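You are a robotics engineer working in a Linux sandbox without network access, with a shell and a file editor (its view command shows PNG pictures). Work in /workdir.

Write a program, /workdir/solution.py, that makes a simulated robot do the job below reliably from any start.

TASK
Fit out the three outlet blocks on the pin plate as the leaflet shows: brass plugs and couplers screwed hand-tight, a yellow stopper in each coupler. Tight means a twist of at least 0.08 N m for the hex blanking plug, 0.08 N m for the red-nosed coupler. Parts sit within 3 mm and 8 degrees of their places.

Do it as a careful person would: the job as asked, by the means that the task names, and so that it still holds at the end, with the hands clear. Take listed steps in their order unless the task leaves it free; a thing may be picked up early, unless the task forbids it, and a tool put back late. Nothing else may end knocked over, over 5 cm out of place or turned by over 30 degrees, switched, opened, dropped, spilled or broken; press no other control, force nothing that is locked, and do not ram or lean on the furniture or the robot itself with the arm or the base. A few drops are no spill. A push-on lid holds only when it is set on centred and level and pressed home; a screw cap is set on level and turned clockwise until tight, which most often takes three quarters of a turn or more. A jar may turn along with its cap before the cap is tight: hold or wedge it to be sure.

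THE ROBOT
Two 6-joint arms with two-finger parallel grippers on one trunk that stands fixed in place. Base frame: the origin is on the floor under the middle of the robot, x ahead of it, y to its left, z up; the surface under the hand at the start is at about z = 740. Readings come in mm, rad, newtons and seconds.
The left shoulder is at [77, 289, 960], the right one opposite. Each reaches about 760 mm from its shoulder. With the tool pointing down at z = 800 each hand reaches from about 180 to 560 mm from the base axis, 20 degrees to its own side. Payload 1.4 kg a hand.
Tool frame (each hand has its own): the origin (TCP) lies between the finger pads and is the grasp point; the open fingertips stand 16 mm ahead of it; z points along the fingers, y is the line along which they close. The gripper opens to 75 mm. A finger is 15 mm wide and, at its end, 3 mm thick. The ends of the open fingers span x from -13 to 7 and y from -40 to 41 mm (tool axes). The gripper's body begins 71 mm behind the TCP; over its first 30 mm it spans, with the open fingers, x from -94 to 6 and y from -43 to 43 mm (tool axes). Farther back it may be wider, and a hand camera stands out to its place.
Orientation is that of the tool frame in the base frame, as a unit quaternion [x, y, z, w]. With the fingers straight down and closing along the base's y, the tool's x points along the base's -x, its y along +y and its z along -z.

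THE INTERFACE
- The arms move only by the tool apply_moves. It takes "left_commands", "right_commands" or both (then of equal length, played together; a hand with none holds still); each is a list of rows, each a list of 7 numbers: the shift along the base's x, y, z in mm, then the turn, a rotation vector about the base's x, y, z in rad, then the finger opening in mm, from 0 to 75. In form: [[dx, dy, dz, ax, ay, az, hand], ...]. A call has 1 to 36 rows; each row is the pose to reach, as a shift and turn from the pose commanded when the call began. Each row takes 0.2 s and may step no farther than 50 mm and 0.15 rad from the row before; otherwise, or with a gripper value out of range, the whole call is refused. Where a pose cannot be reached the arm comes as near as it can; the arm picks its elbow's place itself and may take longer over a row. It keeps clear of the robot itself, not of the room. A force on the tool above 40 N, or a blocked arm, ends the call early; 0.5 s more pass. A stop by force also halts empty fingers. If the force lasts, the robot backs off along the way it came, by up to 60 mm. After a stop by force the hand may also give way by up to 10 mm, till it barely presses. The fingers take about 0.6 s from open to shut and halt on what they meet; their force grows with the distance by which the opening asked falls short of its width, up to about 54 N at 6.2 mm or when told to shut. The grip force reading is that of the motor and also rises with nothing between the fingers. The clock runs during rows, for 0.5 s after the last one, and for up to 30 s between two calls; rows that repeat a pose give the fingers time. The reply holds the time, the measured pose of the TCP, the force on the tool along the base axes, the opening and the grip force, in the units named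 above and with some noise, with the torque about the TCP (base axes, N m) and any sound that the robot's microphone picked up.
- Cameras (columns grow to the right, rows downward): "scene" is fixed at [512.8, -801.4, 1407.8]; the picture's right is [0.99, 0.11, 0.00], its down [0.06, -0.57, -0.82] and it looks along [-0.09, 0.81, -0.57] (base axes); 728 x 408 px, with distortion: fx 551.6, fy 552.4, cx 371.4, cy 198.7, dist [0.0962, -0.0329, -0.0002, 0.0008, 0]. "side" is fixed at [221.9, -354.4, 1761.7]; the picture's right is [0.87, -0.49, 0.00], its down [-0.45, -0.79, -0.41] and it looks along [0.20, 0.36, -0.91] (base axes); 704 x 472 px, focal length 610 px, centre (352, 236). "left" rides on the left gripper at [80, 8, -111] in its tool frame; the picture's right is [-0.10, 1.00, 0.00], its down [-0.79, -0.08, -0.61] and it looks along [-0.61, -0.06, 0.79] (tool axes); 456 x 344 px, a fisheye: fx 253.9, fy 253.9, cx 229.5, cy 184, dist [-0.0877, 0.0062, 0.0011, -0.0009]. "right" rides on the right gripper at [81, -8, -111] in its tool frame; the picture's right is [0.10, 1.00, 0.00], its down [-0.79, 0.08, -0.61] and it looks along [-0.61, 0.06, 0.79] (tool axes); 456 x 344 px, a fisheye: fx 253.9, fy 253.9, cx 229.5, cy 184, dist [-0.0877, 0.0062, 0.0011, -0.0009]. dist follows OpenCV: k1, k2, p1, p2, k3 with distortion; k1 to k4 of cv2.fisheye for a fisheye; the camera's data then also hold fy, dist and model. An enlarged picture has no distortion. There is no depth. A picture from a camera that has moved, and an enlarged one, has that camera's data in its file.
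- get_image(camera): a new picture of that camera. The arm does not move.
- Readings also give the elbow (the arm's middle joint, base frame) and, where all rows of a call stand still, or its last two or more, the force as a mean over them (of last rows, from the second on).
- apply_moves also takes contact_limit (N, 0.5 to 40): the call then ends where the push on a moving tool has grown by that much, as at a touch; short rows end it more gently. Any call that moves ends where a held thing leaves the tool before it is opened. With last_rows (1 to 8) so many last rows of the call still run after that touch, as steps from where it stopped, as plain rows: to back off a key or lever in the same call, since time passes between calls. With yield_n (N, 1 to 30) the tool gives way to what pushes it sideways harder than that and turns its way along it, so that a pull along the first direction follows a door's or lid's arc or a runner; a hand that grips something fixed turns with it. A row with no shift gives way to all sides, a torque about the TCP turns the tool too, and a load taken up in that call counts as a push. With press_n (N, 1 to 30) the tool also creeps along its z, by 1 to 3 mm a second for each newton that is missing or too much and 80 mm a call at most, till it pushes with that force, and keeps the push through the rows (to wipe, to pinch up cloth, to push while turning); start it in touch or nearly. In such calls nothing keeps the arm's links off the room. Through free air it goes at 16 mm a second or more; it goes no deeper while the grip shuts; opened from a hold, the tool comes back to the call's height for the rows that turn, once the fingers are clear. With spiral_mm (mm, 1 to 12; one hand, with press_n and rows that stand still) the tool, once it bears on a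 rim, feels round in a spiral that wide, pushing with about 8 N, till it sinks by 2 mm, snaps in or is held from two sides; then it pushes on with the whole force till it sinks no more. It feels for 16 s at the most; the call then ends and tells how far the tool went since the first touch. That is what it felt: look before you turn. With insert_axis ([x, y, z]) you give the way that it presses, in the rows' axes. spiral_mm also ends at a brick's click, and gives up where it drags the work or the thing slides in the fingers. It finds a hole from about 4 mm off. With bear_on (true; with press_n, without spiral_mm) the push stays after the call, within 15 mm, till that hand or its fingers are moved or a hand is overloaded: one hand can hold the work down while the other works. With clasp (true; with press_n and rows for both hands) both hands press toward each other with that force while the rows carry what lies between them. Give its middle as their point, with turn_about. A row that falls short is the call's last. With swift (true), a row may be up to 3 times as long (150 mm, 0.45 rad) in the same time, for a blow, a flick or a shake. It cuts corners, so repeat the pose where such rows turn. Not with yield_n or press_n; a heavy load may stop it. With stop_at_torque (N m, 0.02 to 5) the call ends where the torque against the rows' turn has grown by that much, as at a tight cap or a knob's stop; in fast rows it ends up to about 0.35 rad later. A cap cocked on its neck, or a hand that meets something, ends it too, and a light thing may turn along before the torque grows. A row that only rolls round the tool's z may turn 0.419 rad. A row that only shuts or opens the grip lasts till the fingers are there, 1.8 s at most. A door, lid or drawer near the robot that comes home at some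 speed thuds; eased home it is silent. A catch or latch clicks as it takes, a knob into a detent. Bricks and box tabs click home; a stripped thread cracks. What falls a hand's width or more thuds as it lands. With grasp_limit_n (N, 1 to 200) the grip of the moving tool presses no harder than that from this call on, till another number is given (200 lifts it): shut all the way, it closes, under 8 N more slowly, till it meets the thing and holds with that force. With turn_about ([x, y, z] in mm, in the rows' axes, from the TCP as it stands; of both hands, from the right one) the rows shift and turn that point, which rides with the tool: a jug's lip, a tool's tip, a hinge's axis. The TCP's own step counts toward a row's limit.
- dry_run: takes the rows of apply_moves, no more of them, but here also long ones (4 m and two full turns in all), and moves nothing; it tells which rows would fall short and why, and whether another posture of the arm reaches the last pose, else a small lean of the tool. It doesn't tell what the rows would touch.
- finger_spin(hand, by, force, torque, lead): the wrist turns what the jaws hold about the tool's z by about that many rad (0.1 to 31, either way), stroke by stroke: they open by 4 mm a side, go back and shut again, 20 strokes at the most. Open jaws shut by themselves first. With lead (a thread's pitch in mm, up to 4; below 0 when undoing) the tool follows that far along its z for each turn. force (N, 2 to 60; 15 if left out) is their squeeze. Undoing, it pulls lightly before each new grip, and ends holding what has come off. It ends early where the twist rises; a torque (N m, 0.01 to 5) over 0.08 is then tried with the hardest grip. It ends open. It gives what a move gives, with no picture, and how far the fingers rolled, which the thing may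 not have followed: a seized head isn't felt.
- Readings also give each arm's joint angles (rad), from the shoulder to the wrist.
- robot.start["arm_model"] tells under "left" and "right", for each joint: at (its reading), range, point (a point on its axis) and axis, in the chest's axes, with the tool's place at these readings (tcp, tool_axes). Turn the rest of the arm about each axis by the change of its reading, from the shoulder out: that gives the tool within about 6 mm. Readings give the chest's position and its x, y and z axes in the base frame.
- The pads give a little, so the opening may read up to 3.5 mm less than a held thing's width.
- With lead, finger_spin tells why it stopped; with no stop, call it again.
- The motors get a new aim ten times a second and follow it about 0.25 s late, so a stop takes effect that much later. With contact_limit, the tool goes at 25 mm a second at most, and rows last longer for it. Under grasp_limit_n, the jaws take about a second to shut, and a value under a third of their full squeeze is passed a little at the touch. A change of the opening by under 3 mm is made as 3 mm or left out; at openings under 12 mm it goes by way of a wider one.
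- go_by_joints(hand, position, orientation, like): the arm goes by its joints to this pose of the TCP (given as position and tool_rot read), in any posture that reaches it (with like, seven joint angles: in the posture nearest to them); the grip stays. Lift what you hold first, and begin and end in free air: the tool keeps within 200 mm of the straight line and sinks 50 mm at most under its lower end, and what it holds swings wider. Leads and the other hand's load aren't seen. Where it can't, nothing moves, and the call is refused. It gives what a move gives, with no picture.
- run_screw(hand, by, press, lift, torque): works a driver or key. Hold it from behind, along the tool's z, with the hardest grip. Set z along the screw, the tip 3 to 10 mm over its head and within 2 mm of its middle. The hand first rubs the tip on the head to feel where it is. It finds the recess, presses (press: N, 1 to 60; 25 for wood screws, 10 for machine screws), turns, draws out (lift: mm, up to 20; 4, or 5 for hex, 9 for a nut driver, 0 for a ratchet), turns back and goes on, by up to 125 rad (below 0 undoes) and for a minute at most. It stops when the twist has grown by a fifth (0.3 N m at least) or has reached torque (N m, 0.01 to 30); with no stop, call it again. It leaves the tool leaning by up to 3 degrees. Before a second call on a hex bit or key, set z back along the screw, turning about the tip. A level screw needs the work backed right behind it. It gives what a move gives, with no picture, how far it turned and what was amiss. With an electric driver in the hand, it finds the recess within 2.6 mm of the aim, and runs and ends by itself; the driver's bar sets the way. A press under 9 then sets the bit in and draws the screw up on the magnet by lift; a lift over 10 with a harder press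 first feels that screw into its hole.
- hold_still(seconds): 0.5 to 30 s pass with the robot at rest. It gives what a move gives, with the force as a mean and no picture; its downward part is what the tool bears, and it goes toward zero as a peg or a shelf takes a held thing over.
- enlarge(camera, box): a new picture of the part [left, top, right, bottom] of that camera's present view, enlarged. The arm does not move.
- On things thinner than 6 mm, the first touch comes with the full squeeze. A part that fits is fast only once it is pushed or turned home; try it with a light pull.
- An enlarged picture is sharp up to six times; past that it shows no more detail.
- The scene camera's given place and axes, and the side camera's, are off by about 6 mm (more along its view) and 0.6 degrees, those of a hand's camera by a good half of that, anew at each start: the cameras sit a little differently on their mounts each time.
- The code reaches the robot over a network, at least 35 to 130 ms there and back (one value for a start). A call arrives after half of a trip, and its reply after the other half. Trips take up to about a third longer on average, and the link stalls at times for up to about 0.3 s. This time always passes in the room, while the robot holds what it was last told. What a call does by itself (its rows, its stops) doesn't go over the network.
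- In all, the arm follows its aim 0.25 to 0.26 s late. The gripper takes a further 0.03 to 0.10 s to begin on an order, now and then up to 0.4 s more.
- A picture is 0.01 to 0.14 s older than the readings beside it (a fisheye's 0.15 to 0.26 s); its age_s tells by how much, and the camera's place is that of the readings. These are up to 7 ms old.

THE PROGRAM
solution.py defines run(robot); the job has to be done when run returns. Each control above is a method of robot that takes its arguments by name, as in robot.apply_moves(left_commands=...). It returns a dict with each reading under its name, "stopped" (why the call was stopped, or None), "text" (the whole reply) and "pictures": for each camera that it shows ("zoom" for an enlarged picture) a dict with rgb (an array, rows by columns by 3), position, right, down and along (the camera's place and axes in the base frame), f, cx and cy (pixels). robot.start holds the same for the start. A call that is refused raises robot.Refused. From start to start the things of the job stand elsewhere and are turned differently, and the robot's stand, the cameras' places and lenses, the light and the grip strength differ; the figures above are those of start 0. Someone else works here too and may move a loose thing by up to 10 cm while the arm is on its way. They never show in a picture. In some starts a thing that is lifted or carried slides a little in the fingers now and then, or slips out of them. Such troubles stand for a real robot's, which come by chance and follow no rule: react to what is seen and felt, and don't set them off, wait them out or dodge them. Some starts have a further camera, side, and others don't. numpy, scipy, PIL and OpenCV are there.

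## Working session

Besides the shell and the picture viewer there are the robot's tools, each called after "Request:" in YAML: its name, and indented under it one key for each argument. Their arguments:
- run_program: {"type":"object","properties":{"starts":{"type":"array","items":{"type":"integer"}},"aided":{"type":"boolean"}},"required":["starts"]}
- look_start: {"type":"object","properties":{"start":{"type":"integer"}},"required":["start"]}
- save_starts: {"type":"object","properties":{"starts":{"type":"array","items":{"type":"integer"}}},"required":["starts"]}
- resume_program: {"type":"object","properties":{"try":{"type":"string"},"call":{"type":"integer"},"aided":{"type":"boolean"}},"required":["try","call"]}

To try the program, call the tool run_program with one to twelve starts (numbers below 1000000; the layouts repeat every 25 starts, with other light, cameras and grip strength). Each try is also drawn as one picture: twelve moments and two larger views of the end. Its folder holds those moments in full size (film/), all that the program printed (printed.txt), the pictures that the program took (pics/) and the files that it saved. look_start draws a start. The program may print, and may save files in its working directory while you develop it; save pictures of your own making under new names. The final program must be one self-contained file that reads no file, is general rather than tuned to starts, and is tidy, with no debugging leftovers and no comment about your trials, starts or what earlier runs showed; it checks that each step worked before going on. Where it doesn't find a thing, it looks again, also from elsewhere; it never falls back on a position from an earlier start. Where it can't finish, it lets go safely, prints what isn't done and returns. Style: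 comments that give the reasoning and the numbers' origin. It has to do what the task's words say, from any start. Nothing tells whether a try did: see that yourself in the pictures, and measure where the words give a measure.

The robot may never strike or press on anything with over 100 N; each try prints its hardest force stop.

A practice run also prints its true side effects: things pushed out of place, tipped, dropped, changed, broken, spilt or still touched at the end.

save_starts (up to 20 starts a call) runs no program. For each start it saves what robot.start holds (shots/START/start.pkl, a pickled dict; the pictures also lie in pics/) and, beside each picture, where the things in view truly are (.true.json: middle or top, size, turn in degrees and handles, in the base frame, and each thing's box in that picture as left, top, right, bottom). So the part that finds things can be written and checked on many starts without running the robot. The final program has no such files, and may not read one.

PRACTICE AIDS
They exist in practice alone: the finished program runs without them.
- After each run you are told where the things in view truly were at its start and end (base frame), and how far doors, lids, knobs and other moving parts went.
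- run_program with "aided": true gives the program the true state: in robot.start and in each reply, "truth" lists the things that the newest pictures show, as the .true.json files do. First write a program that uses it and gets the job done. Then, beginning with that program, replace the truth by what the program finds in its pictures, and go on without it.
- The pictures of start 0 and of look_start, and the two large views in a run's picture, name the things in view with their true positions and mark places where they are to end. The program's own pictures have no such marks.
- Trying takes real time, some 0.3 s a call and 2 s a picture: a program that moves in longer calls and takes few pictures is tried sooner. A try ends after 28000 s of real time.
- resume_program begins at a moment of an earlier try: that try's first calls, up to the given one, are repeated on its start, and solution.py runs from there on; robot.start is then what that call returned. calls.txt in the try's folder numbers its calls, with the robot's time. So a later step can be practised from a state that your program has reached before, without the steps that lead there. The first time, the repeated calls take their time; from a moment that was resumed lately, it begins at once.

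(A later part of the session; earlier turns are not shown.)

```bash
cd /workdir && cat dev/src/60_job*
```

```text
# ---------------------------------------------------------------- the job

class Job:
    def __init__(self, robot):
        self.arms = [Arm(robot, hand) for hand in SIDE]
        self.arm = self.arms[0]  # the one at work; the other is parked
        self.scene = Scene()
        self.slots = [Slot(kind, seat) for kind in KINDS for seat in SEATS[::-1]]
        self.lost_at = None  # where a thing was last, when it has gone

    # ---- getting about

    @staticmethod
    def parked(arm):
        return inverse(arm.side, pose(tool_turn(0), (250, 450 * arm.side, 1000)))

    def get_bearings(self):
        """Each arm finds its fingers and the board from high up, where there is nothing to run into."""
        for arm, other in (self.arms, self.arms[::-1]):
            other.swing(self.parked(other))
            self.arm, fingers = arm, False
            for x, y, yaw in ((330, 150, 0), (330, 220, -0.5), (370, 60, 0), (300, 40, -0.6), (400, 200, 0.4), (330, -30, 0.3)):
                arm.swing(inverse(arm.side, pose(tool_turn(yaw * arm.side), (x, y * arm.side, 960))))
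                fingers = fingers or arm.find_fingers()
                if fingers and arm.find_board():
                    break
            else:
                raise Trouble("the board was not found")
        self.place_base()

    def place_base(self):
        self.scene.base = blend(*(arm.mounting(arm.errors) for arm in self.arms), 0.5)

    def travel(self, arm, q):
        """Takes an arm to joint angles, on the safest of some arches over the bench."""
        if arm is not self.arm:
            self.travel(self.arm, self.parked(self.arm))
            self.arm = arm
        start, relief = arm.q, Relief(self.scene)
        if arm.cargo:
            hull = apply(arm.held, arm.cargo.hull[::3])
            body = np.r_[hand_points(arm.opening, arm.opening), np.c_[hull, np.full(len(hull), 4)]]
        else:
            arm.grip, body = OPEN, hand_points(arm.opening, OPEN)
        body[:, 3] += 8  # fast moves cut corners

        def arch(detour, share):
            share = np.asarray(share, float)[..., None]
            along = ramp(share, 0.1, 0.9) if detour.any() else share
            return shifted(arm.tool_at(start + along * (q - start)), ramp(0.5 - np.abs(share - 0.5), 0, 0.2) * detour)

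        def cost(detour):
            tools = arch(detour, np.linspace(0, 1, 31)[1:-1])
            room = joint_room(arm.joints_for(tools)).min() - min(joint_room(start), joint_room(q), 0.03)
            return np.sqrt((relief.danger(tools, body) ** 2).mean()) + 100 * (room < -0.01) + distance(detour) / 1000

        detour = min(lattice([0, -40, -90, 40], [0], [0, 30, 70, 120]), key=cost)
        log('    travel', arm.hand, detour, cost(detour))  #D
        arm.sweep(lambda share: arm.joints_for(arch(detour, share)), 25 if arm.cargo else 34)

    def approach(self, arm, tool):
        self.travel(arm, arm.joints_for(self.scene.above(tool, HOVER)))

    def withdraw(self, tool):
        self.arm.line(*(self.scene.above(tool, height) for height in (12, HOVER / 2, HOVER)), speed=10)

    # ---- looking

    def masked(self, picture):
        picture.clear &= ~self.scene.behind_deck(picture.eye[:3, 3], picture.at_height(picture.grid(), TABLE_TOP))
        return self.arm.masked(picture)

    def zoom(self, point, radius):
        return self.masked(self.arm.enlarged(point, radius))

    def look(self):
        """A wide picture, by which the arm also corrects its pose. Gives the picture and whether that worked."""
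        picture = self.masked(self.arm.picture())
        located = self.arm.locate([picture], self.scene.landmarks)
        self.place_base()
        return picture, located

    def scan(self, picture, tried):
        """Takes a closer look at whatever stands out in a wide picture, unless it is known or its place was `tried`."""
        eye, points = picture.eye[:3, 3], picture.at_height(picture.grid(), BOARD_TOP + 10)
        usable = (cv2.erode(picture.clear, None, iterations=6) > 0) & within(points, WORK_AREA) & (distance(points, eye) < 380)
        blue = cv2.GaussianBlur(picture.tints()[BLUE] * picture.clear, (0, 0), 3)
        # In such pictures a block's inlet gives 0.3 or more of blue, and the faintest part, a plug on wood, 0.1 of jumble.
        for kinds, strength, least, radius in ((KINDS[:1], blue, 0.15, 115), (KINDS[1:], picture.jumble(4), 0.08, 60)):
            for u, v in peaks(strength, least):
                point = points[v, u]
                if (not usable[v, u] or any(distance(point, place) < 10 for place in tried)
                        or any(thing.covers(eye, 2 * point - eye, 7) for thing in self.scene.things)):
                    continue
                zoom = self.zoom(point, radius)
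                keep('scan', self.arm, zoom, at=point)  #D
                for kind in kinds:
                    likeness, T = recognise(zoom, kind, point)
                    if likeness > 0.12: log('    scan', likeness, describe(kind, T))  #D
                    if likeness > kind.sure and within(apply(T, kind.centre), WORK_AREA):
                        self.scene.add(Thing(kind, T, likeness))
                tried += [point] * (BLOCK not in kinds)

    def vantages(self, cells):
        """Safe poses from which to look over the bench: their arms, joint angles, cameras' places and the cells they show."""
        x, y, yaw, lean = lattice(np.arange(-150, 151, 75), np.arange(-320, 321, 80), np.arange(-90, 91, 30) * DEG,
                                  np.arange(-0.5, 0.6, 0.25)).T
        relief, views = Relief(self.scene), []
        for arm in self.arms:
            # The camera's view is free of the fingers at 15 degrees to the tool's z; 270 mm away, a part is 20 pixels wide.
            tools = placed(tool_turn(yaw, lean), arm.mount[:3, 3] + 270 * rot(-15 * DEG * Y)[:, 2], np.c_[x, y, BOARD_TOP + 0 * x])
            q, eyes, lens = arm.joints_for(tools), tools @ arm.mount, arm.masked(Picture(arm.lens, np.eye(4)))
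            good = (joint_room(q) > 0.15) & (relief.danger(tools, hand_points(OPEN, OPEN) + [0, 0, 0, 20]) < 0.1)
            q, eyes, lens.clear = q[good], eyes[good], cv2.erode(lens.clear, None, iterations=20)
            sights = cells - eyes[:, None, :3, 3]
            shown = (lens.sees(lens.pixels(sights @ eyes[:, :3, :3])) & (distance(sights) < 350) & (unit(sights)[..., 2] < -0.65)
                     & ~self.scene.behind_deck(eyes[:, None, :3, 3], cells - 15 * self.scene.base[:3, 0]))
            views += zip([arm] * len(q), q, eyes[:, :3, 3], shown)
        return [np.array(column) for column in zip(*views)]

    def search(self, kinds, near=None, looks=24):
        """Looks over the bench, first round `near`, till no thing of these kinds is missing. Gives the pictures."""
        cells = lattice(np.arange(-190, 191, 38), np.arange(-380, 381, 38), [BOARD_TOP])
        arms, joints, eyes, shown = self.vantages(cells)
        sights = unit(cells - eyes[:, None])
        worth = shown * (1.0 if near is None else 0.02 + ramp(distance(cells[:, :2], near[:2]), 150, 90))
        pictures, tried = [], []
        for look in range(looks):
            if not set(kinds) & set(self.scene.missing()):
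                break
            effort = np.where(arms == self.arm, np.abs(joints - self.arm.q).max(1), 4)
            i = (worth.sum(1) / (3 + effort)).argmax()
            log('  view', arms[i].hand, eyes[i], 'gain', worth[i].sum())  #D
            self.travel(arms[i], joints[i])
            picture, located = self.look()
            if located:
                self.scan(picture, tried)
                pictures.append(picture)
            # What was seen is worth little more, and nothing from the same side. Every so often all is tried anew.
            same_side = ramp(distance(sights, sights[i]), 0.6, 0.1)
            worth *= 1 - shown[i] * (0.85 * located + (1 - 0.85 * located) * same_side)
            tried *= look % 8 < 7
        log('  search over, missing', [kind.name for kind in self.scene.missing()], 'deck', apply(self.scene.base, [[168, -200, 825], [168, 200, 825]]).ravel() + np.tile(BOARD0 if BOARD0 is not None else 0 * Z, 2))  #D
        return pictures

    def find_again(self, thing, afresh):
        """Looks closely at a thing under the hand. `afresh` allows that it has been moved or lies otherwise."""
        wide, _ = self.look()
        zoom = self.zoom(thing.centre, thing.kind.size + (30 if afresh else 12))
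        results = [follow_up(zoom, thing.kind, thing.pose, 14 if afresh else 7)]
        if afresh:
            results.append(recognise(zoom, thing.kind, thing.centre))
        likeness, T = max(results, key=lambda result: result[0])
        keep('again', self.arm, zoom, kind=thing.kind.name, was=thing.pose, found=T, likeness=likeness)  #D
        log('    again', [round(result[0], 2) for result in results], describe(thing.kind, T), 'moved', apply(T, thing.kind.centre) - thing.centre)  #D
        if likeness < thing.kind.sure:
            self.scene.things.remove(thing)
            self.lost_at = thing.centre
            self.scan(wide, [])
            raise Trouble(f"a {thing.kind.name} is no longer where it was")
        thing.pose, thing.likeness = T, likeness

    def gauge(self, zoom=None):
        """Measures how the held thing sits in the fingers: afresh, or as a slight correction in the given picture."""
        arm, kind = self.arm, self.arm.cargo
        self.check_hold()
        picture = zoom or self.zoom(apply(arm.tool @ arm.held, kind.centre), kind.size + 12)
        eye, picture.eye, T, play = picture.eye, arm.mount, arm.held, 0.5
        if zoom is None:
            T, play = track(picture, kind, T, 8, [0.05 * Y]), 2
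        T = refine(picture, kind, T, play * np.diag([1, 0.4, 1]), play * np.diag([0.01, 0.02, 0.01]))
        log('    gauge', likeness(picture, kind, T), 'shift', apply(T, kind.centre) - apply(arm.held, kind.centre), 'turn', np.degrees(rotvec(T[:3, :3] @ arm.held[:3, :3].T)), 'pinch', apply(inv(T), PINCH), 'w', arm.opening, describe(kind, arm.tool @ T))  #D
        arm.held, picture.eye = T, eye
        keep('gauge', arm, picture)  #D

    def check_hold(self):
        """The pads give by up to 3.5 mm, and a hexagon is 3 mm wider over its corners."""
        arm = self.arm
        if abs(arm.opening - grip_width(arm.cargo, arm.held)) > 4.5:
            raise Trouble(f"the fingers have no proper hold of the {arm.cargo.name}")

    # ---- taking and leaving

    def pick(self, plan):
        kind, above = plan.kind, self.scene.above
        (cost, arm, tool, held), thing = min(((plan.pick(thing, self.arms), thing) for thing in self.scene.loose(kind)),
                                             key=lambda option: option[0][0] - 3 * option[1].likeness)
        for _ in range(3):
            log('  pick', arm.hand, 'cost', cost, describe(kind, thing.pose), angles(tool), 'pinch', apply(inv(held), PINCH), 'axis', held[:3, 2])  #D
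            if not np.isfinite(cost):
                raise Trouble(f"a {kind.name} is out of reach")
            self.approach(arm, tool)
            self.find_again(thing, afresh=True)
            cost, arm, tool, held = plan.pick(thing, self.arms, near=tool)
            change = gap(arm.tool, above(tool, HOVER))
            if arm is self.arm and distance(change[:3]) < 25 and distance(change[3:]) < 0.35:
                break
        else:
            raise Trouble(f"a {kind.name} looks different from every side")
        log('  take', 'cost', cost, angles(tool), 'pinch', apply(inv(held), PINCH), 'axis', held[:3, 2])  #D
        if cost > HOPELESS:
            raise Trouble(f"there is no room to grip a {kind.name}")
        arm.grip = grip_opening(kind, held)
        arm.line(above(tool, HOVER - 10), above(tool, 25))
        before = thing.pose
        self.find_again(thing, afresh=False)
        tool = shifted(tool, apply(thing.pose, apply(inv(before) @ tool, PINCH) * (1 if kind is BLOCK else Z))
                       - apply(before, apply(inv(before) @ tool, PINCH) * (1 if kind is BLOCK else Z)))
        arm.line(above(tool, 12), tool, speed=6)
        off = apply(inv(arm.tool) @ tool, PINCH) - PINCH
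        log('    at grasp', off)  #D
        final_look(self, thing, tool)  #D
        arm.set_grip(0, kind.squeeze)
        arm.cargo, arm.held = kind, shifted(held, off * [1, 0, 1])
        self.scene.things.remove(thing)
        self.check_hold()
        self.withdraw(tool)
        self.gauge()

    def let_go(self):
        """Opens the fingers and takes the hand away."""
        arm = self.arm
        kind, arm.cargo = arm.cargo, None
        arm.set_grip(min(grip_opening(kind, arm.held), arm.opening + 16))
        self.withdraw(arm.tool)
        arm.set_grip(OPEN)

    def put_down(self, tool):
        arm, kind = self.arm, self.arm.cargo
        centre = apply(tool @ arm.held, kind.centre)
        self.approach(arm, tool)
        self.look()
        self.gauge()
        rest = grounded(kind, (tool @ arm.held)[:3, :3], np.r_[centre[:2], ground(centre)])
        tool = rest @ inv(arm.held)
        log('  put', describe(kind, rest), angles(tool))  #D
        arm.line(self.scene.above(tool, 14))
        self.look()
        arm.line(tool, speed=4)
        arm.bear(arm.joints_for(tool), -2.5 * Z)
        log('    down', (arm.tool - tool)[:3, 3], np.degrees(gap(tool, arm.tool)[3:]))  #D
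        arm.bear(arm.q, 0 * Z)
        thing = Thing(kind, levelled(kind, arm.tool @ arm.held), 1)
        self.scene.things.append(thing)
        self.let_go()
        self.find_again(thing, afresh=True)

    # ---- fitting

    def register(self, slot):
        """Measures the held thing and its slot in one picture, so that the camera's errors cancel. Gives how far the
        thing's underside is from the slot's mouth."""
        arm, stack = self.arm, slot.stack(self.scene)
        arm.shaken()
        zoom = self.zoom((apply(slot.seat, BLOCK.HEIGHT * Z) + 2 * slot.mouth) / 3, 55 if stack else 85)
        self.gauge(zoom)
        arm.locate([zoom] if stack else [self.masked(arm.picture()), zoom], lambda eye: self.scene.landmarks(eye, stack))
        log('    register', (arm.tool @ arm.held)[:3, 3] - slot.mouth, 'tilt', np.degrees((arm.tool @ arm.held)[:2, 2]), 'yaw', np.degrees(heading((arm.tool @ arm.held)[:3, 0])))  #D
        return (arm.tool @ arm.held)[:3, 3] - slot.mouth

    def seek(self, slot, home):
        """Brings the held thing into the slot's mouth.

        The joints stick and have play, so the hand cannot be set to within the millimetre that this needs. Instead
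        the thing is stood on the rim and pushed, harder and harder, towards the middle, till it drops in.
        """
        arm = self.arm
        entry = 2 if slot.threaded else slot.depth / 2  # a thread drops by its chamfer's depth

        def joints(depth):
            return arm.joints_for(shifted(home, (slot.depth - depth) * Z) @ inv(arm.held))

        arm.line(arm.tool_at(joints(1)), speed=4)
        arm.bear(joints(1), -3.5 * Z)
        for _ in range(6):
            off = self.register(slot)
            if off[2] < -entry and distance(off[:2]) < 2.5:
                return
            way = unit(-off * [1, 1, 0])
            for push in (1, 1.5, 2, 2.6, 3.2, 4.2):
                arm.bear(joints(2), push * way - 3.5 * Z)
                off = (arm.tool @ arm.held)[:3, 3] - slot.mouth
                log('      slide', push, off)  #D
                if off[2] < -entry or off @ way > 1.5:
                    break
            arm.bear(arm.q, -3.5 * Z)
        raise Trouble(f"{slot} did not go in")

    def screw(self, slot, home):
        """Turns the held part down, stroke by stroke, till it has twice in a row withstood the hand at full depth."""
        arm, kind, stroke = self.arm, self.arm.cargo, STROKE * 2 * np.pi / len(SPINS)
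        pitch = 1.33 / (2 * np.pi)
        height, angle, withstood = slot.depth - 3, 0, 0

        def path(start, end, pace):
            angles = np.linspace(start, end, int(abs(end - start) / pace) + 2)[1:]
            return list(arm.joints_for(shifted(home @ pose(rot(-angles[:, None] * Z)), height * Z) @ inv(arm.held)))

        for count in range(20):
            # The last strokes are slow, for the stop acts a quarter of a second late.
            free = arm.follow(path(angle, stroke, 0.13 if height > 1.5 else 0.08), -3 * Z, rest=1, stop_at_torque=0.2)
            self.check_hold()
            reached = stroke if free else wrap(-heading((inv(home) @ arm.tool @ arm.held)[:3, 0]) - stroke / 2) + stroke / 2
            height = max(height - pitch * (reached - angle), 0)
            log('    stroke', count, free, np.degrees([angle, reached]), 'height', height, (arm.tool @ arm.held - home)[:3, 3], 'w', arm.opening, 'T', arm.reply[arm.hand + '_ft_torque'] * np.array(10), 'lag', np.degrees(arm.aim - arm.q - arm.bias))  #D
            withstood = 0 if free else 1 + withstood * (reached - angle < 0.6)
            if withstood == 2:
                return
            angle = reached
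            if angle > stroke - 0.7:
                # A new grip, a whole number of the hexagon's flats back.
                arm.follow(path(angle, angle, 1), rest=0)
                arm.set_grip(grip_opening(kind, arm.held))
                arm.follow(path(angle, angle := angle - np.pi / 3 * int(angle / (np.pi / 3) + 0.1), 0.14))
                arm.set_grip(0, kind.squeeze)
        raise Trouble(f"{slot} did not get tight")

    def fit(self, slot, tool):
        arm, kind = self.arm, self.arm.cargo
        home = tool @ arm.held
        log('  fit', slot, arm.hand, angles(tool))  #D
        self.approach(arm, tool)
        self.look()
        self.gauge()
        arm.line(shifted(home, (slot.depth + 12) * Z) @ inv(arm.held), speed=10)
        self.look()
        self.register(slot)
        self.seek(slot, home)
        if slot.threaded:
            self.screw(slot, home)
        else:
            arm.bear(arm.joints_for(home @ inv(arm.held)), -7 * Z)
        off = self.register(slot) + slot.depth * Z
        log('  home?', off)  #D
        arm.bear(arm.q, 0 * Z)
        slot.thing = Thing(kind, home, 1)
        slot.thing.fitted = True
        self.scene.add(slot.thing)
        self.let_go()
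        self.look()
        zoom = self.zoom(slot.thing.centre, 60)
        keep('fitted', arm, zoom, kind=kind.name, found=home)  #D
        log('  fitted', likeness(zoom, kind, home), describe(kind, home))  #D

    def recover(self):
        """Gets the hand clear after a step that failed."""
        arm = self.arm
        arm.shaken()
        if arm.cargo and abs(arm.opening - grip_width(arm.cargo, arm.held)) > 4.5:
            self.lost_at = apply(arm.tool @ arm.held, arm.cargo.centre)
            kind, arm.cargo = arm.cargo, None
            arm.set_grip(grip_opening(kind, arm.held))
        if arm.tool[2, 3] < BOARD_TOP + 110:
            self.withdraw(arm.tool)

    def fill(self, slot):
        failures = 0
        for _ in range(14):
            try:
                if not self.arm.cargo and (self.lost_at is not None or not self.scene.loose(slot.kind)):
                    near, self.lost_at = self.lost_at, None
                    self.search([slot.kind], near)
                    if not self.scene.loose(slot.kind):
                        break
                plan = Plan(self.scene, self.arms, slot)
                if not self.arm.cargo:
                    self.pick(plan)
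                cost, tool, fits = plan.release(self.arm, may_fit=failures < 2)
                log('  release cost', cost, fits)  #D
                if fits:
                    return self.fit(slot, tool)
                failures = 0
                self.put_down(tool)
            except Trouble as trouble:
                log('TROUBLE', trouble)  #D
                failures += 1
                self.recover()
        raise Trouble(f"{slot} could not be fitted")

    def work(self):
        self.get_bearings()
        self.scene.find_leaflet(self.search(KINDS))
        for thing in self.scene.things: log('  have', thing.likeness, describe(thing.kind, thing.pose))  #D
        self.carry_on()

    def carry_on(self):
        for i, slot in enumerate(self.slots):
            if slot.thing is None:
                checkpoint(self, 'slot%d' % i)  #D
                log('SLOT', i, slot)  #D
                self.fill(slot)


def run(robot):
    robot = Spy(robot)  #D
    job = Job(robot)
    try:
        job.work()
    except Trouble as trouble:
        print("Stopped:", trouble)
    for slot in job.slots:
        if slot.thing is None:
            print("Not done:", slot)
    job.travel(job.arm, job.parked(job.arm))
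    log('END')  #D
```

```bash
cd /workdir && cat dev/hooks.py dev/build.py dev/ed.py dev/lg.sh dev/kv.py dev/s2.py; ls dev runs | head -100
```

```text
import pickle, time, base64
LOG = open('log.txt', 'w')
PICS, TRUTH, CLOCK = [], {}, [0.0]
KEY = {'twin': 'block', 'hex ': 'plug', 'red-': 'coupler', 'yell': 'stopper'}
BOARD0 = None
def log(*a):
    np.set_printoptions(precision=1, suppress=True, linewidth=220)
    print('%4d' % CLOCK[0], *[f'{x:.2f}' if isinstance(x, (float, np.floating)) else x for x in a], file=LOG, flush=True)
def keep(tag, A, P, **kw):
    d = dict(tag=tag, t=CLOCK[0], png=cv2.imencode('.png', P.rgb)[1], f=P.focal[0], fy=P.focal[1], cx=P.centre[0] + .5, cy=P.centre[1] + .5, eye=P.eye, tool=A.tool, mount=A.mount,
             opening=A.opening, hand=A.hand, cargo=A.cargo and A.cargo.name, held=A.held, q=A.q, truth=list(TRUTH.get('now', [])), board=BOARD0, clear=cv2.imencode('.png', P.clear)[1], **kw)
    if P.warp is not None: d.update(model='fisheye', dist=list(P.warp[3::-1]))
    with open('kept.pkl', 'ab') as f: pickle.dump(d, f)
def heard(A, reply):
    CLOCK[0] = reply['time_s']
    lines = [l for l in reply['text'].split('\n') if 'sound' in l or 'hear' in l or 'short' in l or 'reach' in l]
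    if lines or reply['stopped']: log('      !!', reply['stopped'], lines)
def true_near(point):
    ts = [t for t in TRUTH.get('now', []) if t['name'][:4] in KEY]
    if not ts or BOARD0 is None: return ''
    t = min(ts, key=lambda t: distance(np.array(t['centre']) - BOARD0, point))
    return '| true %s off %s yaw %d tilt %d' % (KEY[t['name'][:4]], np.round(point - np.array(t['centre']) + BOARD0, 1), t['yaw'], t['tilt'])
def describe(kind, T):
    c = apply(T, kind.centre)
    return '%s at %s tilt %.0f dir %.0f %s' % (kind.name, np.round(c, 1), np.degrees(np.arccos(np.clip(T[2, 2], -1, 1))), np.degrees(heading(T[:3, 0] if abs(T[2, 2]) > .8 else T[:3, 2])), true_near(c))
def angles(T): return 'yaw %.0f lean %.0f cant %.0f' % tuple(np.degrees([wrap(heading(T[:3, 1]) - np.pi / 2), np.arctan2(-T[2, 0], -T[2, 2]), np.arcsin(np.clip(T[2, 1], -1, 1))]))
def final_look(job, thing, tool):
    A = job.arm; job.look(); z = job.zoom(thing.centre, thing.kind.size + 12); s, T = follow_up(z, thing.kind, thing.pose, 7)
    keep('final', A, z, kind=thing.kind.name, was=thing.pose, found=T, likeness=s)
    c = apply(inv(A.tool) @ T, thing.kind.centre) - apply(inv(tool), thing.centre)
    log('    final look', s, 'thing off in tool', c, describe(thing.kind, T))
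class Spy:
    def __init__(s, robot):
        global BOARD0
        s.r, s.start, s.Refused, s.n = robot, robot.start, robot.Refused, 0
        for t in robot.start.get('truth', []):
            if 'board' in t['name']: BOARD0 = np.array(t['centre']) * [1, 1, 0]
            if 'leaflet' in t['name']: log('true leaflet', t['centre'], t['yaw'])
        log('true board', BOARD0)
    def __getattr__(s, name):
        def call(**kw):
            r = getattr(s.r, name)(**kw); s.n += 1
            if r.get('truth'): TRUTH['now'] = r['truth']
            return r
        return call
def checkpoint(job, name):
    state = dict(arms=[{k: (v.name if k == 'cargo' and v else v) for k, v in A.__dict__.items() if k not in ('robot', 'reply', 'lens')} for A in job.arms], active=job.arms.index(job.arm),
                 scene={k: v for k, v in job.scene.__dict__.items() if k != 'things'}, things=[dict(t.__dict__, kind=t.kind.name) for t in job.scene.things], board=BOARD0, n=job.arm.robot.n,
                 slots=[s.thing and job.scene.things.index(s.thing) for s in job.slots])
    pickle.dump(state, open('%s.state' % name, 'wb')); log('checkpoint', name, 'after call', job.arm.robot.n)
def restore(robot):
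    global BOARD0
    s = pickle.loads(base64.b64decode(STATE)); K = {k.name: k for k in KINDS}; BOARD0 = s['board']; robot.n = s['n'] + 2
    robot.start = dict(robot.start, pictures={h: robot.r.get_image(camera=h)['pictures'][h] for h in SIDE})
    job = Job(robot)
    for A, d in zip(job.arms, s['arms']): A.__dict__.update(d, cargo=K.get(d['cargo']))
    job.arm = job.arms[s['active']]; job.scene.__dict__.update(s['scene'])
    for d in s['things']:
        t = Thing(K[d['kind']], d['pose'], 0); t.__dict__.update(d, kind=K[d['kind']]); job.scene.things.append(t)
    for slot, i in zip(job.slots, s['slots']): slot.thing = None if i is None else job.scene.things[i]
    return job
_run = run
def run(robot):
    import traceback
    try: (resume(Spy(robot)) if 'STATE' in globals() else _run(robot))
    except Exception: log('CRASH', traceback.format_exc()); print('crash')
def resume(robot):
    job = restore(robot)
    try: job.carry_on()
    except Trouble as t: log('STOPPED', t)
    log('END')
"""build.py final | build.py [state] [extra.py ...]"""
import sys,glob,re,base64,os
s=''.join(open(p).read() for p in sorted(glob.glob('/workdir/dev/src/*.py')))
if sys.argv[1:]==['final']:
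    s=''.join(l for l in s.splitlines(True) if not l.rstrip().endswith('#D'))
else:
    for extra in ['/workdir/dev/hooks.py']+sys.argv[1:]: s+='\n\n'+(('STATE = %r\n'%base64.b64encode(open(extra,'rb').read())) if extra.endswith('.state') else open(extra).read())
open('/workdir/solution.py','w').write(s)
os.chdir('/tmp'); exec(compile(s,'solution.py','exec'),{'__name__':'x'})
import glob
def sub(a,b):
    hits=[p for p in glob.glob('/workdir/dev/src/*.py') if a in open(p).read()]
    assert len(hits)==1 and open(hits[0]).read().count(a)==1,(hits,a[:80])
    s=open(hits[0]).read(); open(hits[0],'w').write(s.replace(a,b))
def between(start,end,b):
    """replaces from start up to (not including) end"""
    hits=[p for p in glob.glob('/workdir/dev/src/*.py') if start in open(p).read()]
    assert len(hits)==1 and open(hits[0]).read().count(start)==1,(hits,start[:80])
    s=open(hits[0]).read(); i=s.index(start); j=len(s) if end is None else s.index(end,i+len(start)); open(hits[0],'w').write(s[:i]+b+s[j:])
#!/bin/bash
# lg.sh run from_t to_t [extra grep -v patterns]
r=$1; a=$2; b=$3; shift 3
awk -v a=$a -v b=$b '$1+0>=a && $1+0<=b' /workdir/runs/$r/log.txt | grep -v -e swept -e ' scan ' -e 'travel' -e checkpoint "${@/#/-e}" | sed -e 's/  */ /g' -e 's/\[ /[/g' -e 's/ \]/]/g' | cut -c1-190
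"""kv.py run  t0 t1 [tags]  -> /tmp/kv.png with overlays"""
exec(open('/workdir/dev/lib.py').read())
K={k.name:k for k in KINDS}
def load(run):
    out=[]
    with open(f'/workdir/runs/{run}/kept.pkl','rb') as f:
        while True:
            try: out.append(pickle.load(f))
            except EOFError: return out
def pic(d,mask=True):
    P=Picture(dict(d,rgb=cv2.imdecode(d['png'],1)),d['eye'])
    if mask: P.clear=cv2.imdecode(d['clear'],0)
    return P
def show(d,size=520,plain=False):
    P=pic(d); k=size/P.rgb.shape[1]; im=cv2.resize(P.rgb,None,fx=k,fy=k,interpolation=cv2.INTER_CUBIC); cl=cv2.resize(P.clear,im.shape[1::-1],interpolation=cv2.INTER_NEAREST)
    if not plain:
        if d['tag']=='locate': im[cl==0]=(im[cl==0]*.6).astype(np.uint8)
        def draw(pts,c): dots(im,(P.project(pts)+.5)*k-.5,c,1 if size>600 else 0)
        if d['tag']=='locate': draw(bench_edges(P.eye[:3,3])[:,:3],(255,0,255))
        if d['cargo']: T=d['tool']@d['held']; draw(moved_edges(T,K[d['cargo']].outline(apply(inv(T),P.eye[:3,3])))[:,:3],(0,255,0))
        if d.get('found') is not None: T=d['found']; draw(moved_edges(T,K[d['kind']].outline(apply(inv(T),P.eye[:3,3])))[:,:3],(0,255,255))
    cv2.putText(im,'%s %d'%(d['tag'],d['t']),(4,16),0,.55,(255,255,255),2); return im
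if __name__=='__main__':
    D=load(sys.argv[1]); t0,t1=map(float,sys.argv[2:4]); tags=[a for a in sys.argv[4:] if a!='plain']
    S=[d for d in D if t0<=d['t']<t1+1 and (not tags or d['tag'] in tags)]; print(len(S),[(d['tag'],int(d['t'])) for d in S][:30])
    S=S[:12]; n=2 if len(S)<=4 else 3 if len(S)<=9 else 4
    save('/tmp/kv.png',[show(d,1500//n,'plain' in sys.argv) for d in S],n)
_fill = Job.fill
def fill(self, slot):
    if self.slots.index(slot) >= 5: raise Trouble('enough')
    _fill(self, slot)
Job.fill = fill
dev:
a1.py
a10.py
a2.py
a3.py
a4.py
a5.py
a6.py
a7.py
a8.py
a9.py
all.py
b1.py
b2.py
b3.py
b4.py
b5.py
b6.py
b7.py
b8.py
b9.py
ba.py
build.py
c1.py
c2.py
e1.py
e10.py
e11.py
e12.py
e13.py
e2.py
e3.py
e4.py
e5.py
e6.py
e7.py
e8.py
e9.py
ed.py
f1.py
g0.py
g1.py
g2.py
hooks.py
k.py
k2.py
k3.py
k4.py
k5.py
kin0.py
kv.py
lathe.py
lg.sh
lib.py
m0.py
mont.py
p1.py
p2.py
p3.py
q1.py
s1.py
s2.py
s3.py
src
src_old
t1.py
t2.py
tab.py
v0.py
xhelp.py
zv.py

runs:
002_start1
004_start0
005_start0
006_start0
006_start8
007_start0
008_start0
009_start0
010_start0
011_start0
012_start0
013_start0
014_start0
015_start0
016_start0
017_start0
018_start0
019_start0
020_start0
021_start0
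022_start25
022_start27
022_start30
022_start32
022_start35
022_start38
022_start41
```

```bash
cd /workdir && cat dev/lib.py dev/p1.py dev/p3.py; ls runs/026_start35 runs/026_start30 | head -50; du -sh runs; df -h . | tail -1
```

```text
import glob,pickle,json,sys
exec(compile(''.join(open(p).read() for p in sorted(glob.glob('/workdir/dev/src/*.py'))),'/workdir/dev/all.py','exec'))
open('/workdir/dev/all.py','w').write(''.join(open(p).read() for p in sorted(glob.glob('/workdir/dev/src/*.py'))))
np.set_printoptions(precision=2,suppress=True,linewidth=190)
def truth(s):
    T={}
    for f in glob.glob(f'/workdir/shots/{s}/pics/*.true.json'):
        for t in json.load(open(f))['things']: T[(t['name'],tuple(t['centre']))]=t
    return list(T.values())
def board_of(s): return np.array([t['centre'] for t in truth(s) if 'board' in t['name']][0])*[1,1,0]
class Still:
    class Refused(Exception): pass
    def __init__(s,n): s.start=pickle.load(open(f'/workdir/shots/{n}/start.pkl','rb'))
    def get_image(s,camera): return s.start
def save(name,ims,n=3):
    h=max(i.shape[0] for i in ims);w=max(i.shape[1] for i in ims)
    M=np.zeros((h*((len(ims)+n-1)//n),w*min(n,len(ims)),3),np.uint8)
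    for k,i in enumerate(ims): M[h*(k//n):h*(k//n)+i.shape[0],w*(k%n):w*(k%n)+i.shape[1]]=i
    cv2.imwrite(name,M[...,::-1])
def dots(im,uv,c=(255,0,0),r=0):
    for u in np.atleast_2d(uv):
        if np.isfinite(u).all() and np.abs(u).max()<5000: cv2.circle(im,(int(round(u[0])),int(round(u[1]))),r,c,-1)
    return im
exec(open('/workdir/dev/lib.py').read()); import os,time; os.chdir('/tmp'); exec(open('/workdir/dev/hooks.py').read())
K={'twin':BLOCK,'hex ':PLUG,'red-':COUPLER,'yell':STOPPER}
def world(s):
    B=board_of(s); robot=Still(s); arms=[Arm(robot,h) for h in SIDE]; S=Scene(); S.base=pose(p=-B)
    for A in arms: A.foot=S.base
    for t in truth(s):
        c=np.array(t['centre'])-B; k=K.get(t['name'][:4])
        if k: S.things.append(Thing(k,placed(rot((t['yaw']+YAW0[k])*DEG*Z)@rot(t['tilt']*DEG*TILT[k]),k.centre,c),.5))
        elif 'leaflet' in t['name']:
            S.leaflet=pose(rot((t['yaw']+90)*DEG*Z),c*[1,1,0]+[0,0,740])@pose(p=(-96.5,0,0)); S.leaflet_half=230
    if S.leaflet_half>1e4: S.leaflet=pose(p=(228,-30,740)); S.leaflet_half=230
    return S,arms
YAW0={BLOCK:0,PLUG:0,COUPLER:0,STOPPER:0}; TILT={BLOCK:X,PLUG:Y,COUPLER:Y,STOPPER:Y}
def simulate(s,verbose=True):
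    S,arms=world(s); out=[]
    if s==16:
        for t in S.loose(BLOCK):
            if t.pose[2,2]<.99 and t.pose[0,2]>0: t.pose=turned(t.pose,-38*DEG*t.pose[:3,0],t.centre)
    for kind in KINDS:
        for seat in SEATS[::-1]:
            slot=Slot(kind,seat); steps=[]
            if not S.loose(kind): out.append(kind.name+' missing'); continue
            t0=time.time(); plan=Plan(S,arms,slot); dt=time.time()-t0
            for n in range(5):
                (c,A,tool,held),th=min(((plan.pick(t,arms),t) for t in S.loose(kind)),key=lambda o:o[0][0])
                if n==0: c0=c; start=describe(kind,th.pose)
                if c>HOPELESS: steps.append('HOPELESS'); S.things.remove(th); S.things.append(Thing(kind,slot.home,1)); S.things[-1].fitted=True; break
                A.held=held; S.things.remove(th); c2,tool2,fit=plan.release(A)
                steps.append('%s[%s]->%s[%s]'%(A.hand[0],angles(tool).replace('yaw ','').replace('lean ','').replace(' cant -0','').replace(' cant 0',''),'SLOT' if fit else np.round((tool2@held)[:2,3]).astype(int),angles(tool2).replace('yaw ','').replace('lean ','').replace(' cant -0','').replace(' cant 0','')))
                S.things.append(Thing(kind,tool2@held,1))
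                if fit: S.things[-1].fitted=True; break
            if verbose: print('  %.1fs'%dt,len(plan.rests)//13,'%.1f'%c0,start,' '.join(steps))
            out.append('%s%.0f/%d'%(kind.name[0],c0,len(steps)))
            if c0>12 and not verbose: print('     ','%.1f'%c0,start,' '.join(steps))
    print(s,board_of(s)[:2],' '.join(out),flush=True)
if __name__=='__main__':
    for s in sys.argv[2:]: simulate(int(s),sys.argv[1]=='v')
__name__='x'; exec(open('/workdir/dev/p1.py').read())
def breakdown(A,relief,kind,tool,held):
    w=grip_width(kind,held); body=hand_points(w,grip_opening(kind,held)); low=tool[None]; high=relief.scene.above(low,HOVER)
    P=apply(low,body[:,:3])[0]; fl=P[:,2]-relief.floor[relief.cells(P)]-body[:,3]; rm=relief.room(P)-body[:,3]
    return 'w%d %s floor %.1f@%s room %.1f@%s deck %.1f/%.1f/%.1f joint %.2f/%.2f q %s unseen %d'%(w,angles(tool),fl.min(),body[fl.argmin(),:3].round(),rm.min(),body[rm.argmin(),:3].round(),relief.deck_room(low,body)[0],relief.deck_room(relief.scene.above(low,23),body)[0],relief.deck_room(high,hand_points(w,75))[0],joint_room(A.joints_for(low))[0],joint_room(A.joints_for(high))[0],A.joints_for(tool).round(1),relief.scene.behind_deck((high@A.mount)[:,:3,3],low[:,:3,3]-10*X)[0])
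for s,x,y in eval(sys.argv[1]):
    S,arms=world(s); th=min(S.things,key=lambda t:distance(t.centre[:2],[x,y]))
    S.things=[t for t in S.things if t is th or KINDS.index(t.kind)>KINDS.index(th.kind) or th.kind is BLOCK]
    plan=Plan(S,arms,Slot(th.kind,SEATS[0])); c,A,tool,held=plan.pick(th,arms)
    print(s,board_of(s)[:2],describe(th.kind,th.pose),'leaflet',apply(inv(S.leaflet),th.centre)[:2].round(),'cost %.1f'%c,A.hand); print('    ',breakdown(A,Relief(S,without=[th]),th.kind,tool,held))
runs/026_start30:
calls.txt
film
film.png
kept.pkl
log.txt
pics
printed.txt
slot0.state
slot1.state
slot2.state
slot3.state
slot4.state
solution.py

runs/026_start35:
calls.txt
film
film.png
kept.pkl
log.txt
pics
printed.txt
slot0.state
slot1.state
slot2.state
slot3.state
slot4.state
slot5.state
solution.py
1.4G	runs
/dev/vda        252G  3.1G   79G   4% /
```

View /workdir/runs/026_start35/film.png

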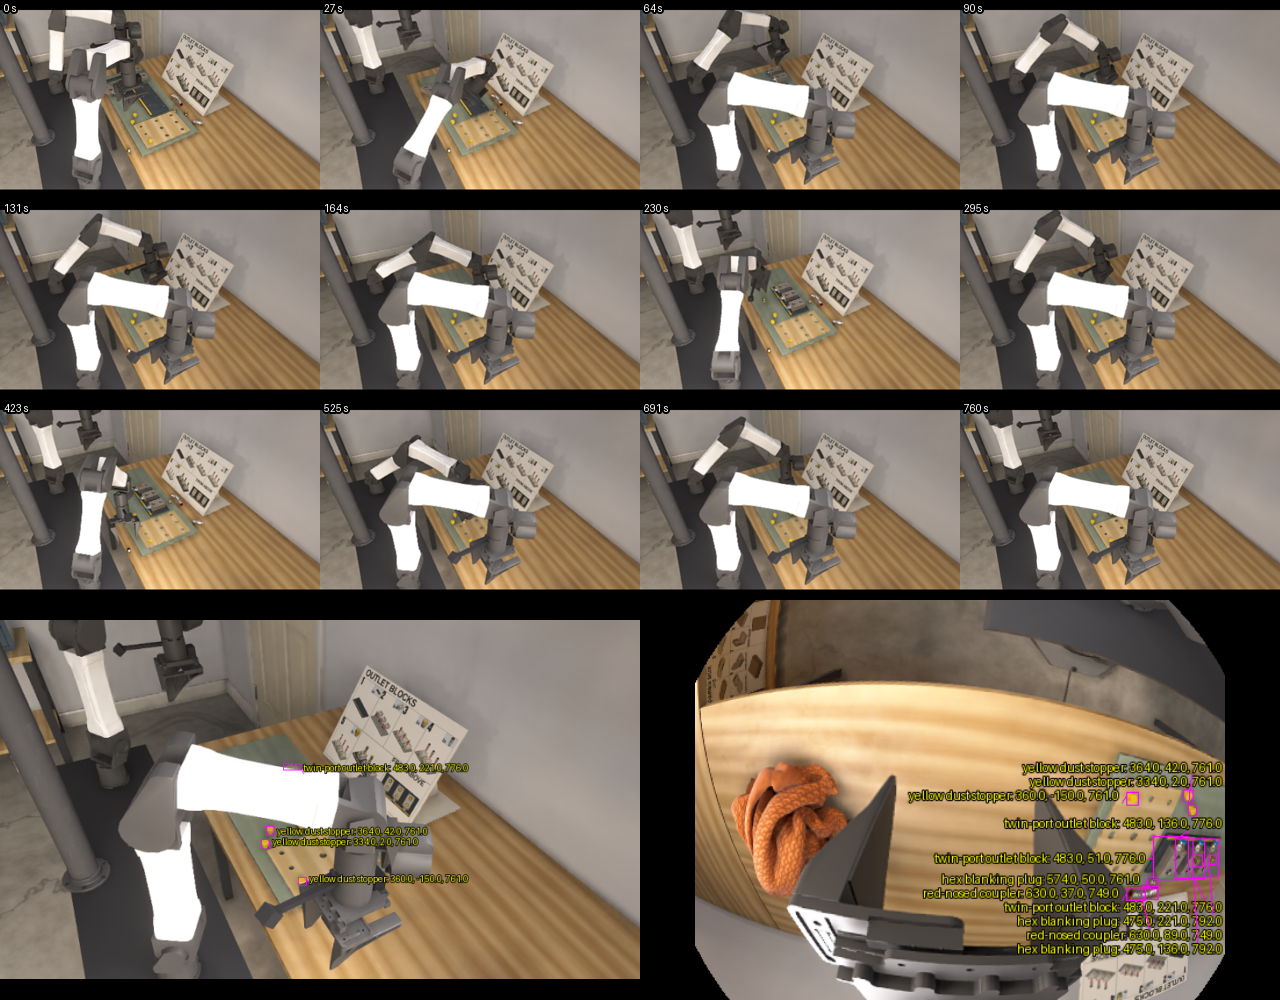

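```bash
cd /workdir && grep -n "SLOT" runs/026_start35/log.txt; dev/lg.sh 026_start35 200 420 | head -90; cat runs/026_start35/printed.txt | tail -20
```

```text
86:  55 SLOT 0 the block of the left outlet
123:  97 SLOT 1 the block of the middle outlet
156: 130 SLOT 2 the block of the right outlet
189: 173 SLOT 3 the plug of the left outlet
272: 412 SLOT 4 the plug of the middle outlet
429: 755 SLOT 5 the plug of the right outlet
 200 locate right True 237 0.79 surprise 3.82 moved [-0.3 -3.3 -3.3]
 200 again [0.47, 0.47] plug at [169. -190.5 751.1] tilt 0 dir 53 | true plug off [1. 0.5 0.1] yaw -127 tilt 0 moved [-3.6 -0.8 -1.9]
 200 take cost 3.19 yaw 23 lean 35 cant -0 pinch [0. -0. 17.5] axis [-0.6 0. -0.8]
 203 locate right True 184 0.60 surprise 2.56 moved [-1.2 -1.5 0.6]
 203 again [0.37] plug at [168.6 -191.2 751.5] tilt 0 dir 53 | true plug off [0.6 -0.2 0.5] yaw -127 tilt 0 moved [-0.4 -0.7 0.4]
 206 at grasp [-0.9 -0.2 0.2]
 206 locate right True 140 0.61 surprise 1.23 moved [0.1 0.1 -0.5]
 206 final look 0.21 thing off in tool [-0.9 -0.2 -0.6] plug at [168.2 -191.3 751.7] tilt 0 dir 53 | true plug off [0.2 -0.3 0.7] yaw -127 tilt 0
 212 gauge 0.49 shift [-2.2 -0.2 -3.4] turn [0.6 -0.2 0.] pinch [0.1 0.7 13.1] w 18.30 plug at [167.6 -192.6 819.9] tilt 0 dir 113 | true plug off [0.6 -1.6 2.9] yaw -126 tilt 1
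 212 release cost 3.05 False
 217 locate right True 495 0.77 surprise 2.84 moved [-0.2 -3.7 -0.7]
 217 gauge 0.49 shift [-0.3 0. 0.5] turn [0. 0.1 -0.] pinch [0.1 1.3 13.4] w 18.30 plug at [-84.5 47.1 834.8] tilt 0 dir 135 | true plug off [-1.5 -0.9 0.8] yaw -105 tilt 0
 217 put plug at [-84. 50. 763.] tilt 0 dir 135 | true plug off [-1. 2. -71.] yaw -105 tilt 0 yaw 45 lean 35 cant 0
 220 locate right True 270 0.51 surprise 2.92 moved [1.6 -0.9 -0.6]
 224 down [-0.7 -1.5 0.2] [0. 0.3 0.1]
 231 locate right True 396 0.72 surprise 4.67 moved [-4.1 0.6 -0.6]
 231 again [0.43, 0.43] plug at [-86.1 49. 763.9] tilt 0 dir 15 | true plug off [-2.1 -1. 0.9] yaw -105 tilt 0 moved [-2.9 1. 0.9]
 231 pick left cost 0.37 plug at [-86.1 49. 763.9] tilt 0 dir 15 | true plug off [-2.1 -1. 0.9] yaw -105 tilt 0 yaw -15 lean 10 cant 0 pinch [-0. 0. 18.] axis [-0.2 0. -1.]
 245 locate left True 413 0.75 surprise 2.49 moved [-0.4 2.1 0.6]
 245 again [0.44, 0.44] plug at [-84.3 50.3 764.] tilt 0 dir 15 | true plug off [-0.3 0.3 1.] yaw -105 tilt 0 moved [1.8 1.3 0.1]
 245 take cost 0.38 yaw -15 lean 10 cant -0 pinch [-0. 0. 18.] axis [-0.2 0. -1.]
 248 locate left True 212 0.60 surprise 1.09 moved [-0.4 0. 0.4]
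 248 again [0.47] plug at [-84.7 50.1 764.] tilt 0 dir 15 | true plug off [-0.7 0.1 1.] yaw -105 tilt 0 moved [-0.5 -0.3 -0.1]
 250 at grasp [-0.8 0.4 -0.5]
 250 locate left True 129 0.49 surprise 1.04 moved [-0. -0.1 -0.3]
 250 final look 0.44 thing off in tool [-0.6 1. -0.6] plug at [-84.8 50.6 763.6] tilt 0 dir 15 | true plug off [-0.8 0.6 0.6] yaw -105 tilt 0
 256 gauge 0.39 shift [-0.6 0.1 -0.5] turn [-1.3 0.1 -0.2] pinch [0.1 1.2 16.7] w 18.30 plug at [-84.8 50.1 833.6] tilt 1 dir 75 | true plug off [1.2 0.1 0.6] yaw -105 tilt 2
 256 release cost 0.61 True
 256 fit the plug of the left outlet left yaw 15 lean 10 cant -1
 259 locate left True 717 0.95 surprise 1.99 moved [-0.6 -1.7 0.2]
 259 gauge 0.32 shift [0.1 0. -0.3] turn [0.1 0. 0.] pinch [-0. 1.1 16.5] w 18.30 plug at [29. 84.7 864.1] tilt 0 dir 105 | true plug off [-0. -0.3 1.1] yaw -75 tilt 0
 262 locate left True 617 0.94 surprise 0.89 moved [-0.1 -0.1 0.2]
 262 gauge 0.25 shift [-0.1 0. 0.1] turn [-0. 0.1 0.] pinch [-0. 1.2 16.6] w 18.30 plug at [29.9 84.3 813.2] tilt 0 dir 105 | true plug off [-0.1 -0.7 0.2] yaw -75 tilt 0
 262 locate left True 109 1.00 surprise 0.31 moved [0. -0.4 0.3]
 262 register [0.2 -1.1 13.] tilt [-0.5 0.1] yaw 105.22
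 266 gauge 0.31 shift [-0.1 -0. -0.3] turn [0.1 -0.6 0.] pinch [-0. 1.2 16.3] w 18.30 plug at [29.1 84.6 797.6] tilt 1 dir 105 | true plug off [0.1 -1.4 0.6] yaw -75 tilt 1
 266 locate left True 88 1.00 surprise 1.98 moved [0.4 0.4 -0.]
 266 register [-0.3 -0. -3.] tilt [-0.1 0.1] yaw 105.55
 271 stroke 0 True [0. 120.] height 4.06 [-1.1 -0.6 2.9] w 18.30 T [-0.1 -0.1 0.] lag [0.1 1.2 -0. 0.1 0.3 -0.6]
 285 stroke 1 True [0. 120.] height 3.61 [-0.2 1.8 1.8] w 18.50 T [0.4 -0.3 0.2] lag [0.2 1.1 -0. 0.4 -0.2 -0.4]
 299 stroke 2 True [0. 120.] height 3.17 [-0.2 2.2 -0.] w 18.30 T [0.3 -0.6 0.2] lag [0.2 0.7 0.2 0.3 -0.4 -0.2]
 313 stroke 3 True [0. 120.] height 2.73 [-0.4 2.4 0.] w 18.30 T [0.3 -1.6 -0.2] lag [0.3 0.8 0.2 0.2 -0.2 -0.4]
 327 stroke 4 True [0. 120.] height 2.28 [-0.3 1.4 0.1] w 18.30 T [-0.2 -1.2 0.1] lag [0.1 0.8 0.2 0.2 -0.3 -0.5]
 341 stroke 5 True [0. 120.] height 1.84 [0.1 2.5 -0.5] w 18.30 T [0.2 -1.4 0.3] lag [0.3 0.9 0.1 0.5 -0.4 -0.7]
 356 stroke 6 True [0. 120.] height 1.40 [-0.3 2.5 -0.7] w 18.50 T [0.1 0. 0.3] lag [0.3 0.9 0.2 0.2 -0.3 -0.3]
 374 stroke 7 True [0. 120.] height 0.95 [0.4 2.5 -0.9] w 18.50 T [0.5 -0.2 0.] lag [0.3 0.9 0.1 0.4 -0.4 -0.3]
 393 stroke 8 True [0. 120.] height 0.51 [0.2 3.4 -1.3] w 18.30 T [0. -0.6 1.5] lag [0.4 0.9 0.2 0.4 -0.4 -1.3]
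 404 !! stopped in row 3 (left hand): the torque grew by the amount asked; the commanded pose is now the measured one []
 404 stroke 9 False [0. 3.6] height 0.50 [-5.1 -1.1 -0.] w 18.50 T [0.2 -0.1 0.5] lag [-0. 0.1 -0.2 0.1 0.1 -0.1]
 405 !! stopped in row 2 (left hand): the torque grew by the amount asked; the commanded pose is now the measured one []
 405 stroke 10 False [3.6 4.1] height 0.49 [-5.3 0.1 -0.1] w 18.60 T [0.5 0.2 0.7] lag [-0. 0.1 -0.2 0.1 0.1 -0.1]
 405 gauge -0.02 shift [0. 0.1 0.1] turn [0.1 0.1 0.1] pinch [-0.1 1.2 16.4] w 18.60 plug at [24.7 85.2 792.8] tilt 1 dir 101 | true plug off [-5.3 -0.8 0.8] yaw -76 tilt 0
 405 locate left True 78 1.00 surprise 2.26 moved [-0.7 -1.2 0.2]
 405 register [-6. -1. -7.5] tilt [0.9 -0.1] yaw 102.03
 405 home? [-6. -1. 0.]
 412 locate left True 743 0.96 surprise 3.64 moved [-0.9 -0.3 -0.7]
 412 fitted 0.30 plug at [29.8 85. 793.] tilt 0 dir 105 | true plug off [-0.2 -1. 1.] yaw -75 tilt 0
 412 SLOT 4 the plug of the middle outlet
 412 pick right cost 7.85 plug at [-190.9 -277.1 750.9] tilt 180 dir 47 | true plug off [-0.9 -0.1 -0.1] yaw 167 tilt 180 yaw 77 lean -25 cant -0 pinch [0. 0. 13.2] axis [-0.4 0. 0.9]
Stopped: enough
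Not done: the plug of the right outlet
Not done: the coupler of the left outlet
Not done: the coupler of the middle outlet
Not done: the coupler of the right outlet
Not done: the stopper of the left outlet
Not done: the stopper of the middle outlet
Not done: the stopper of the right outlet
```

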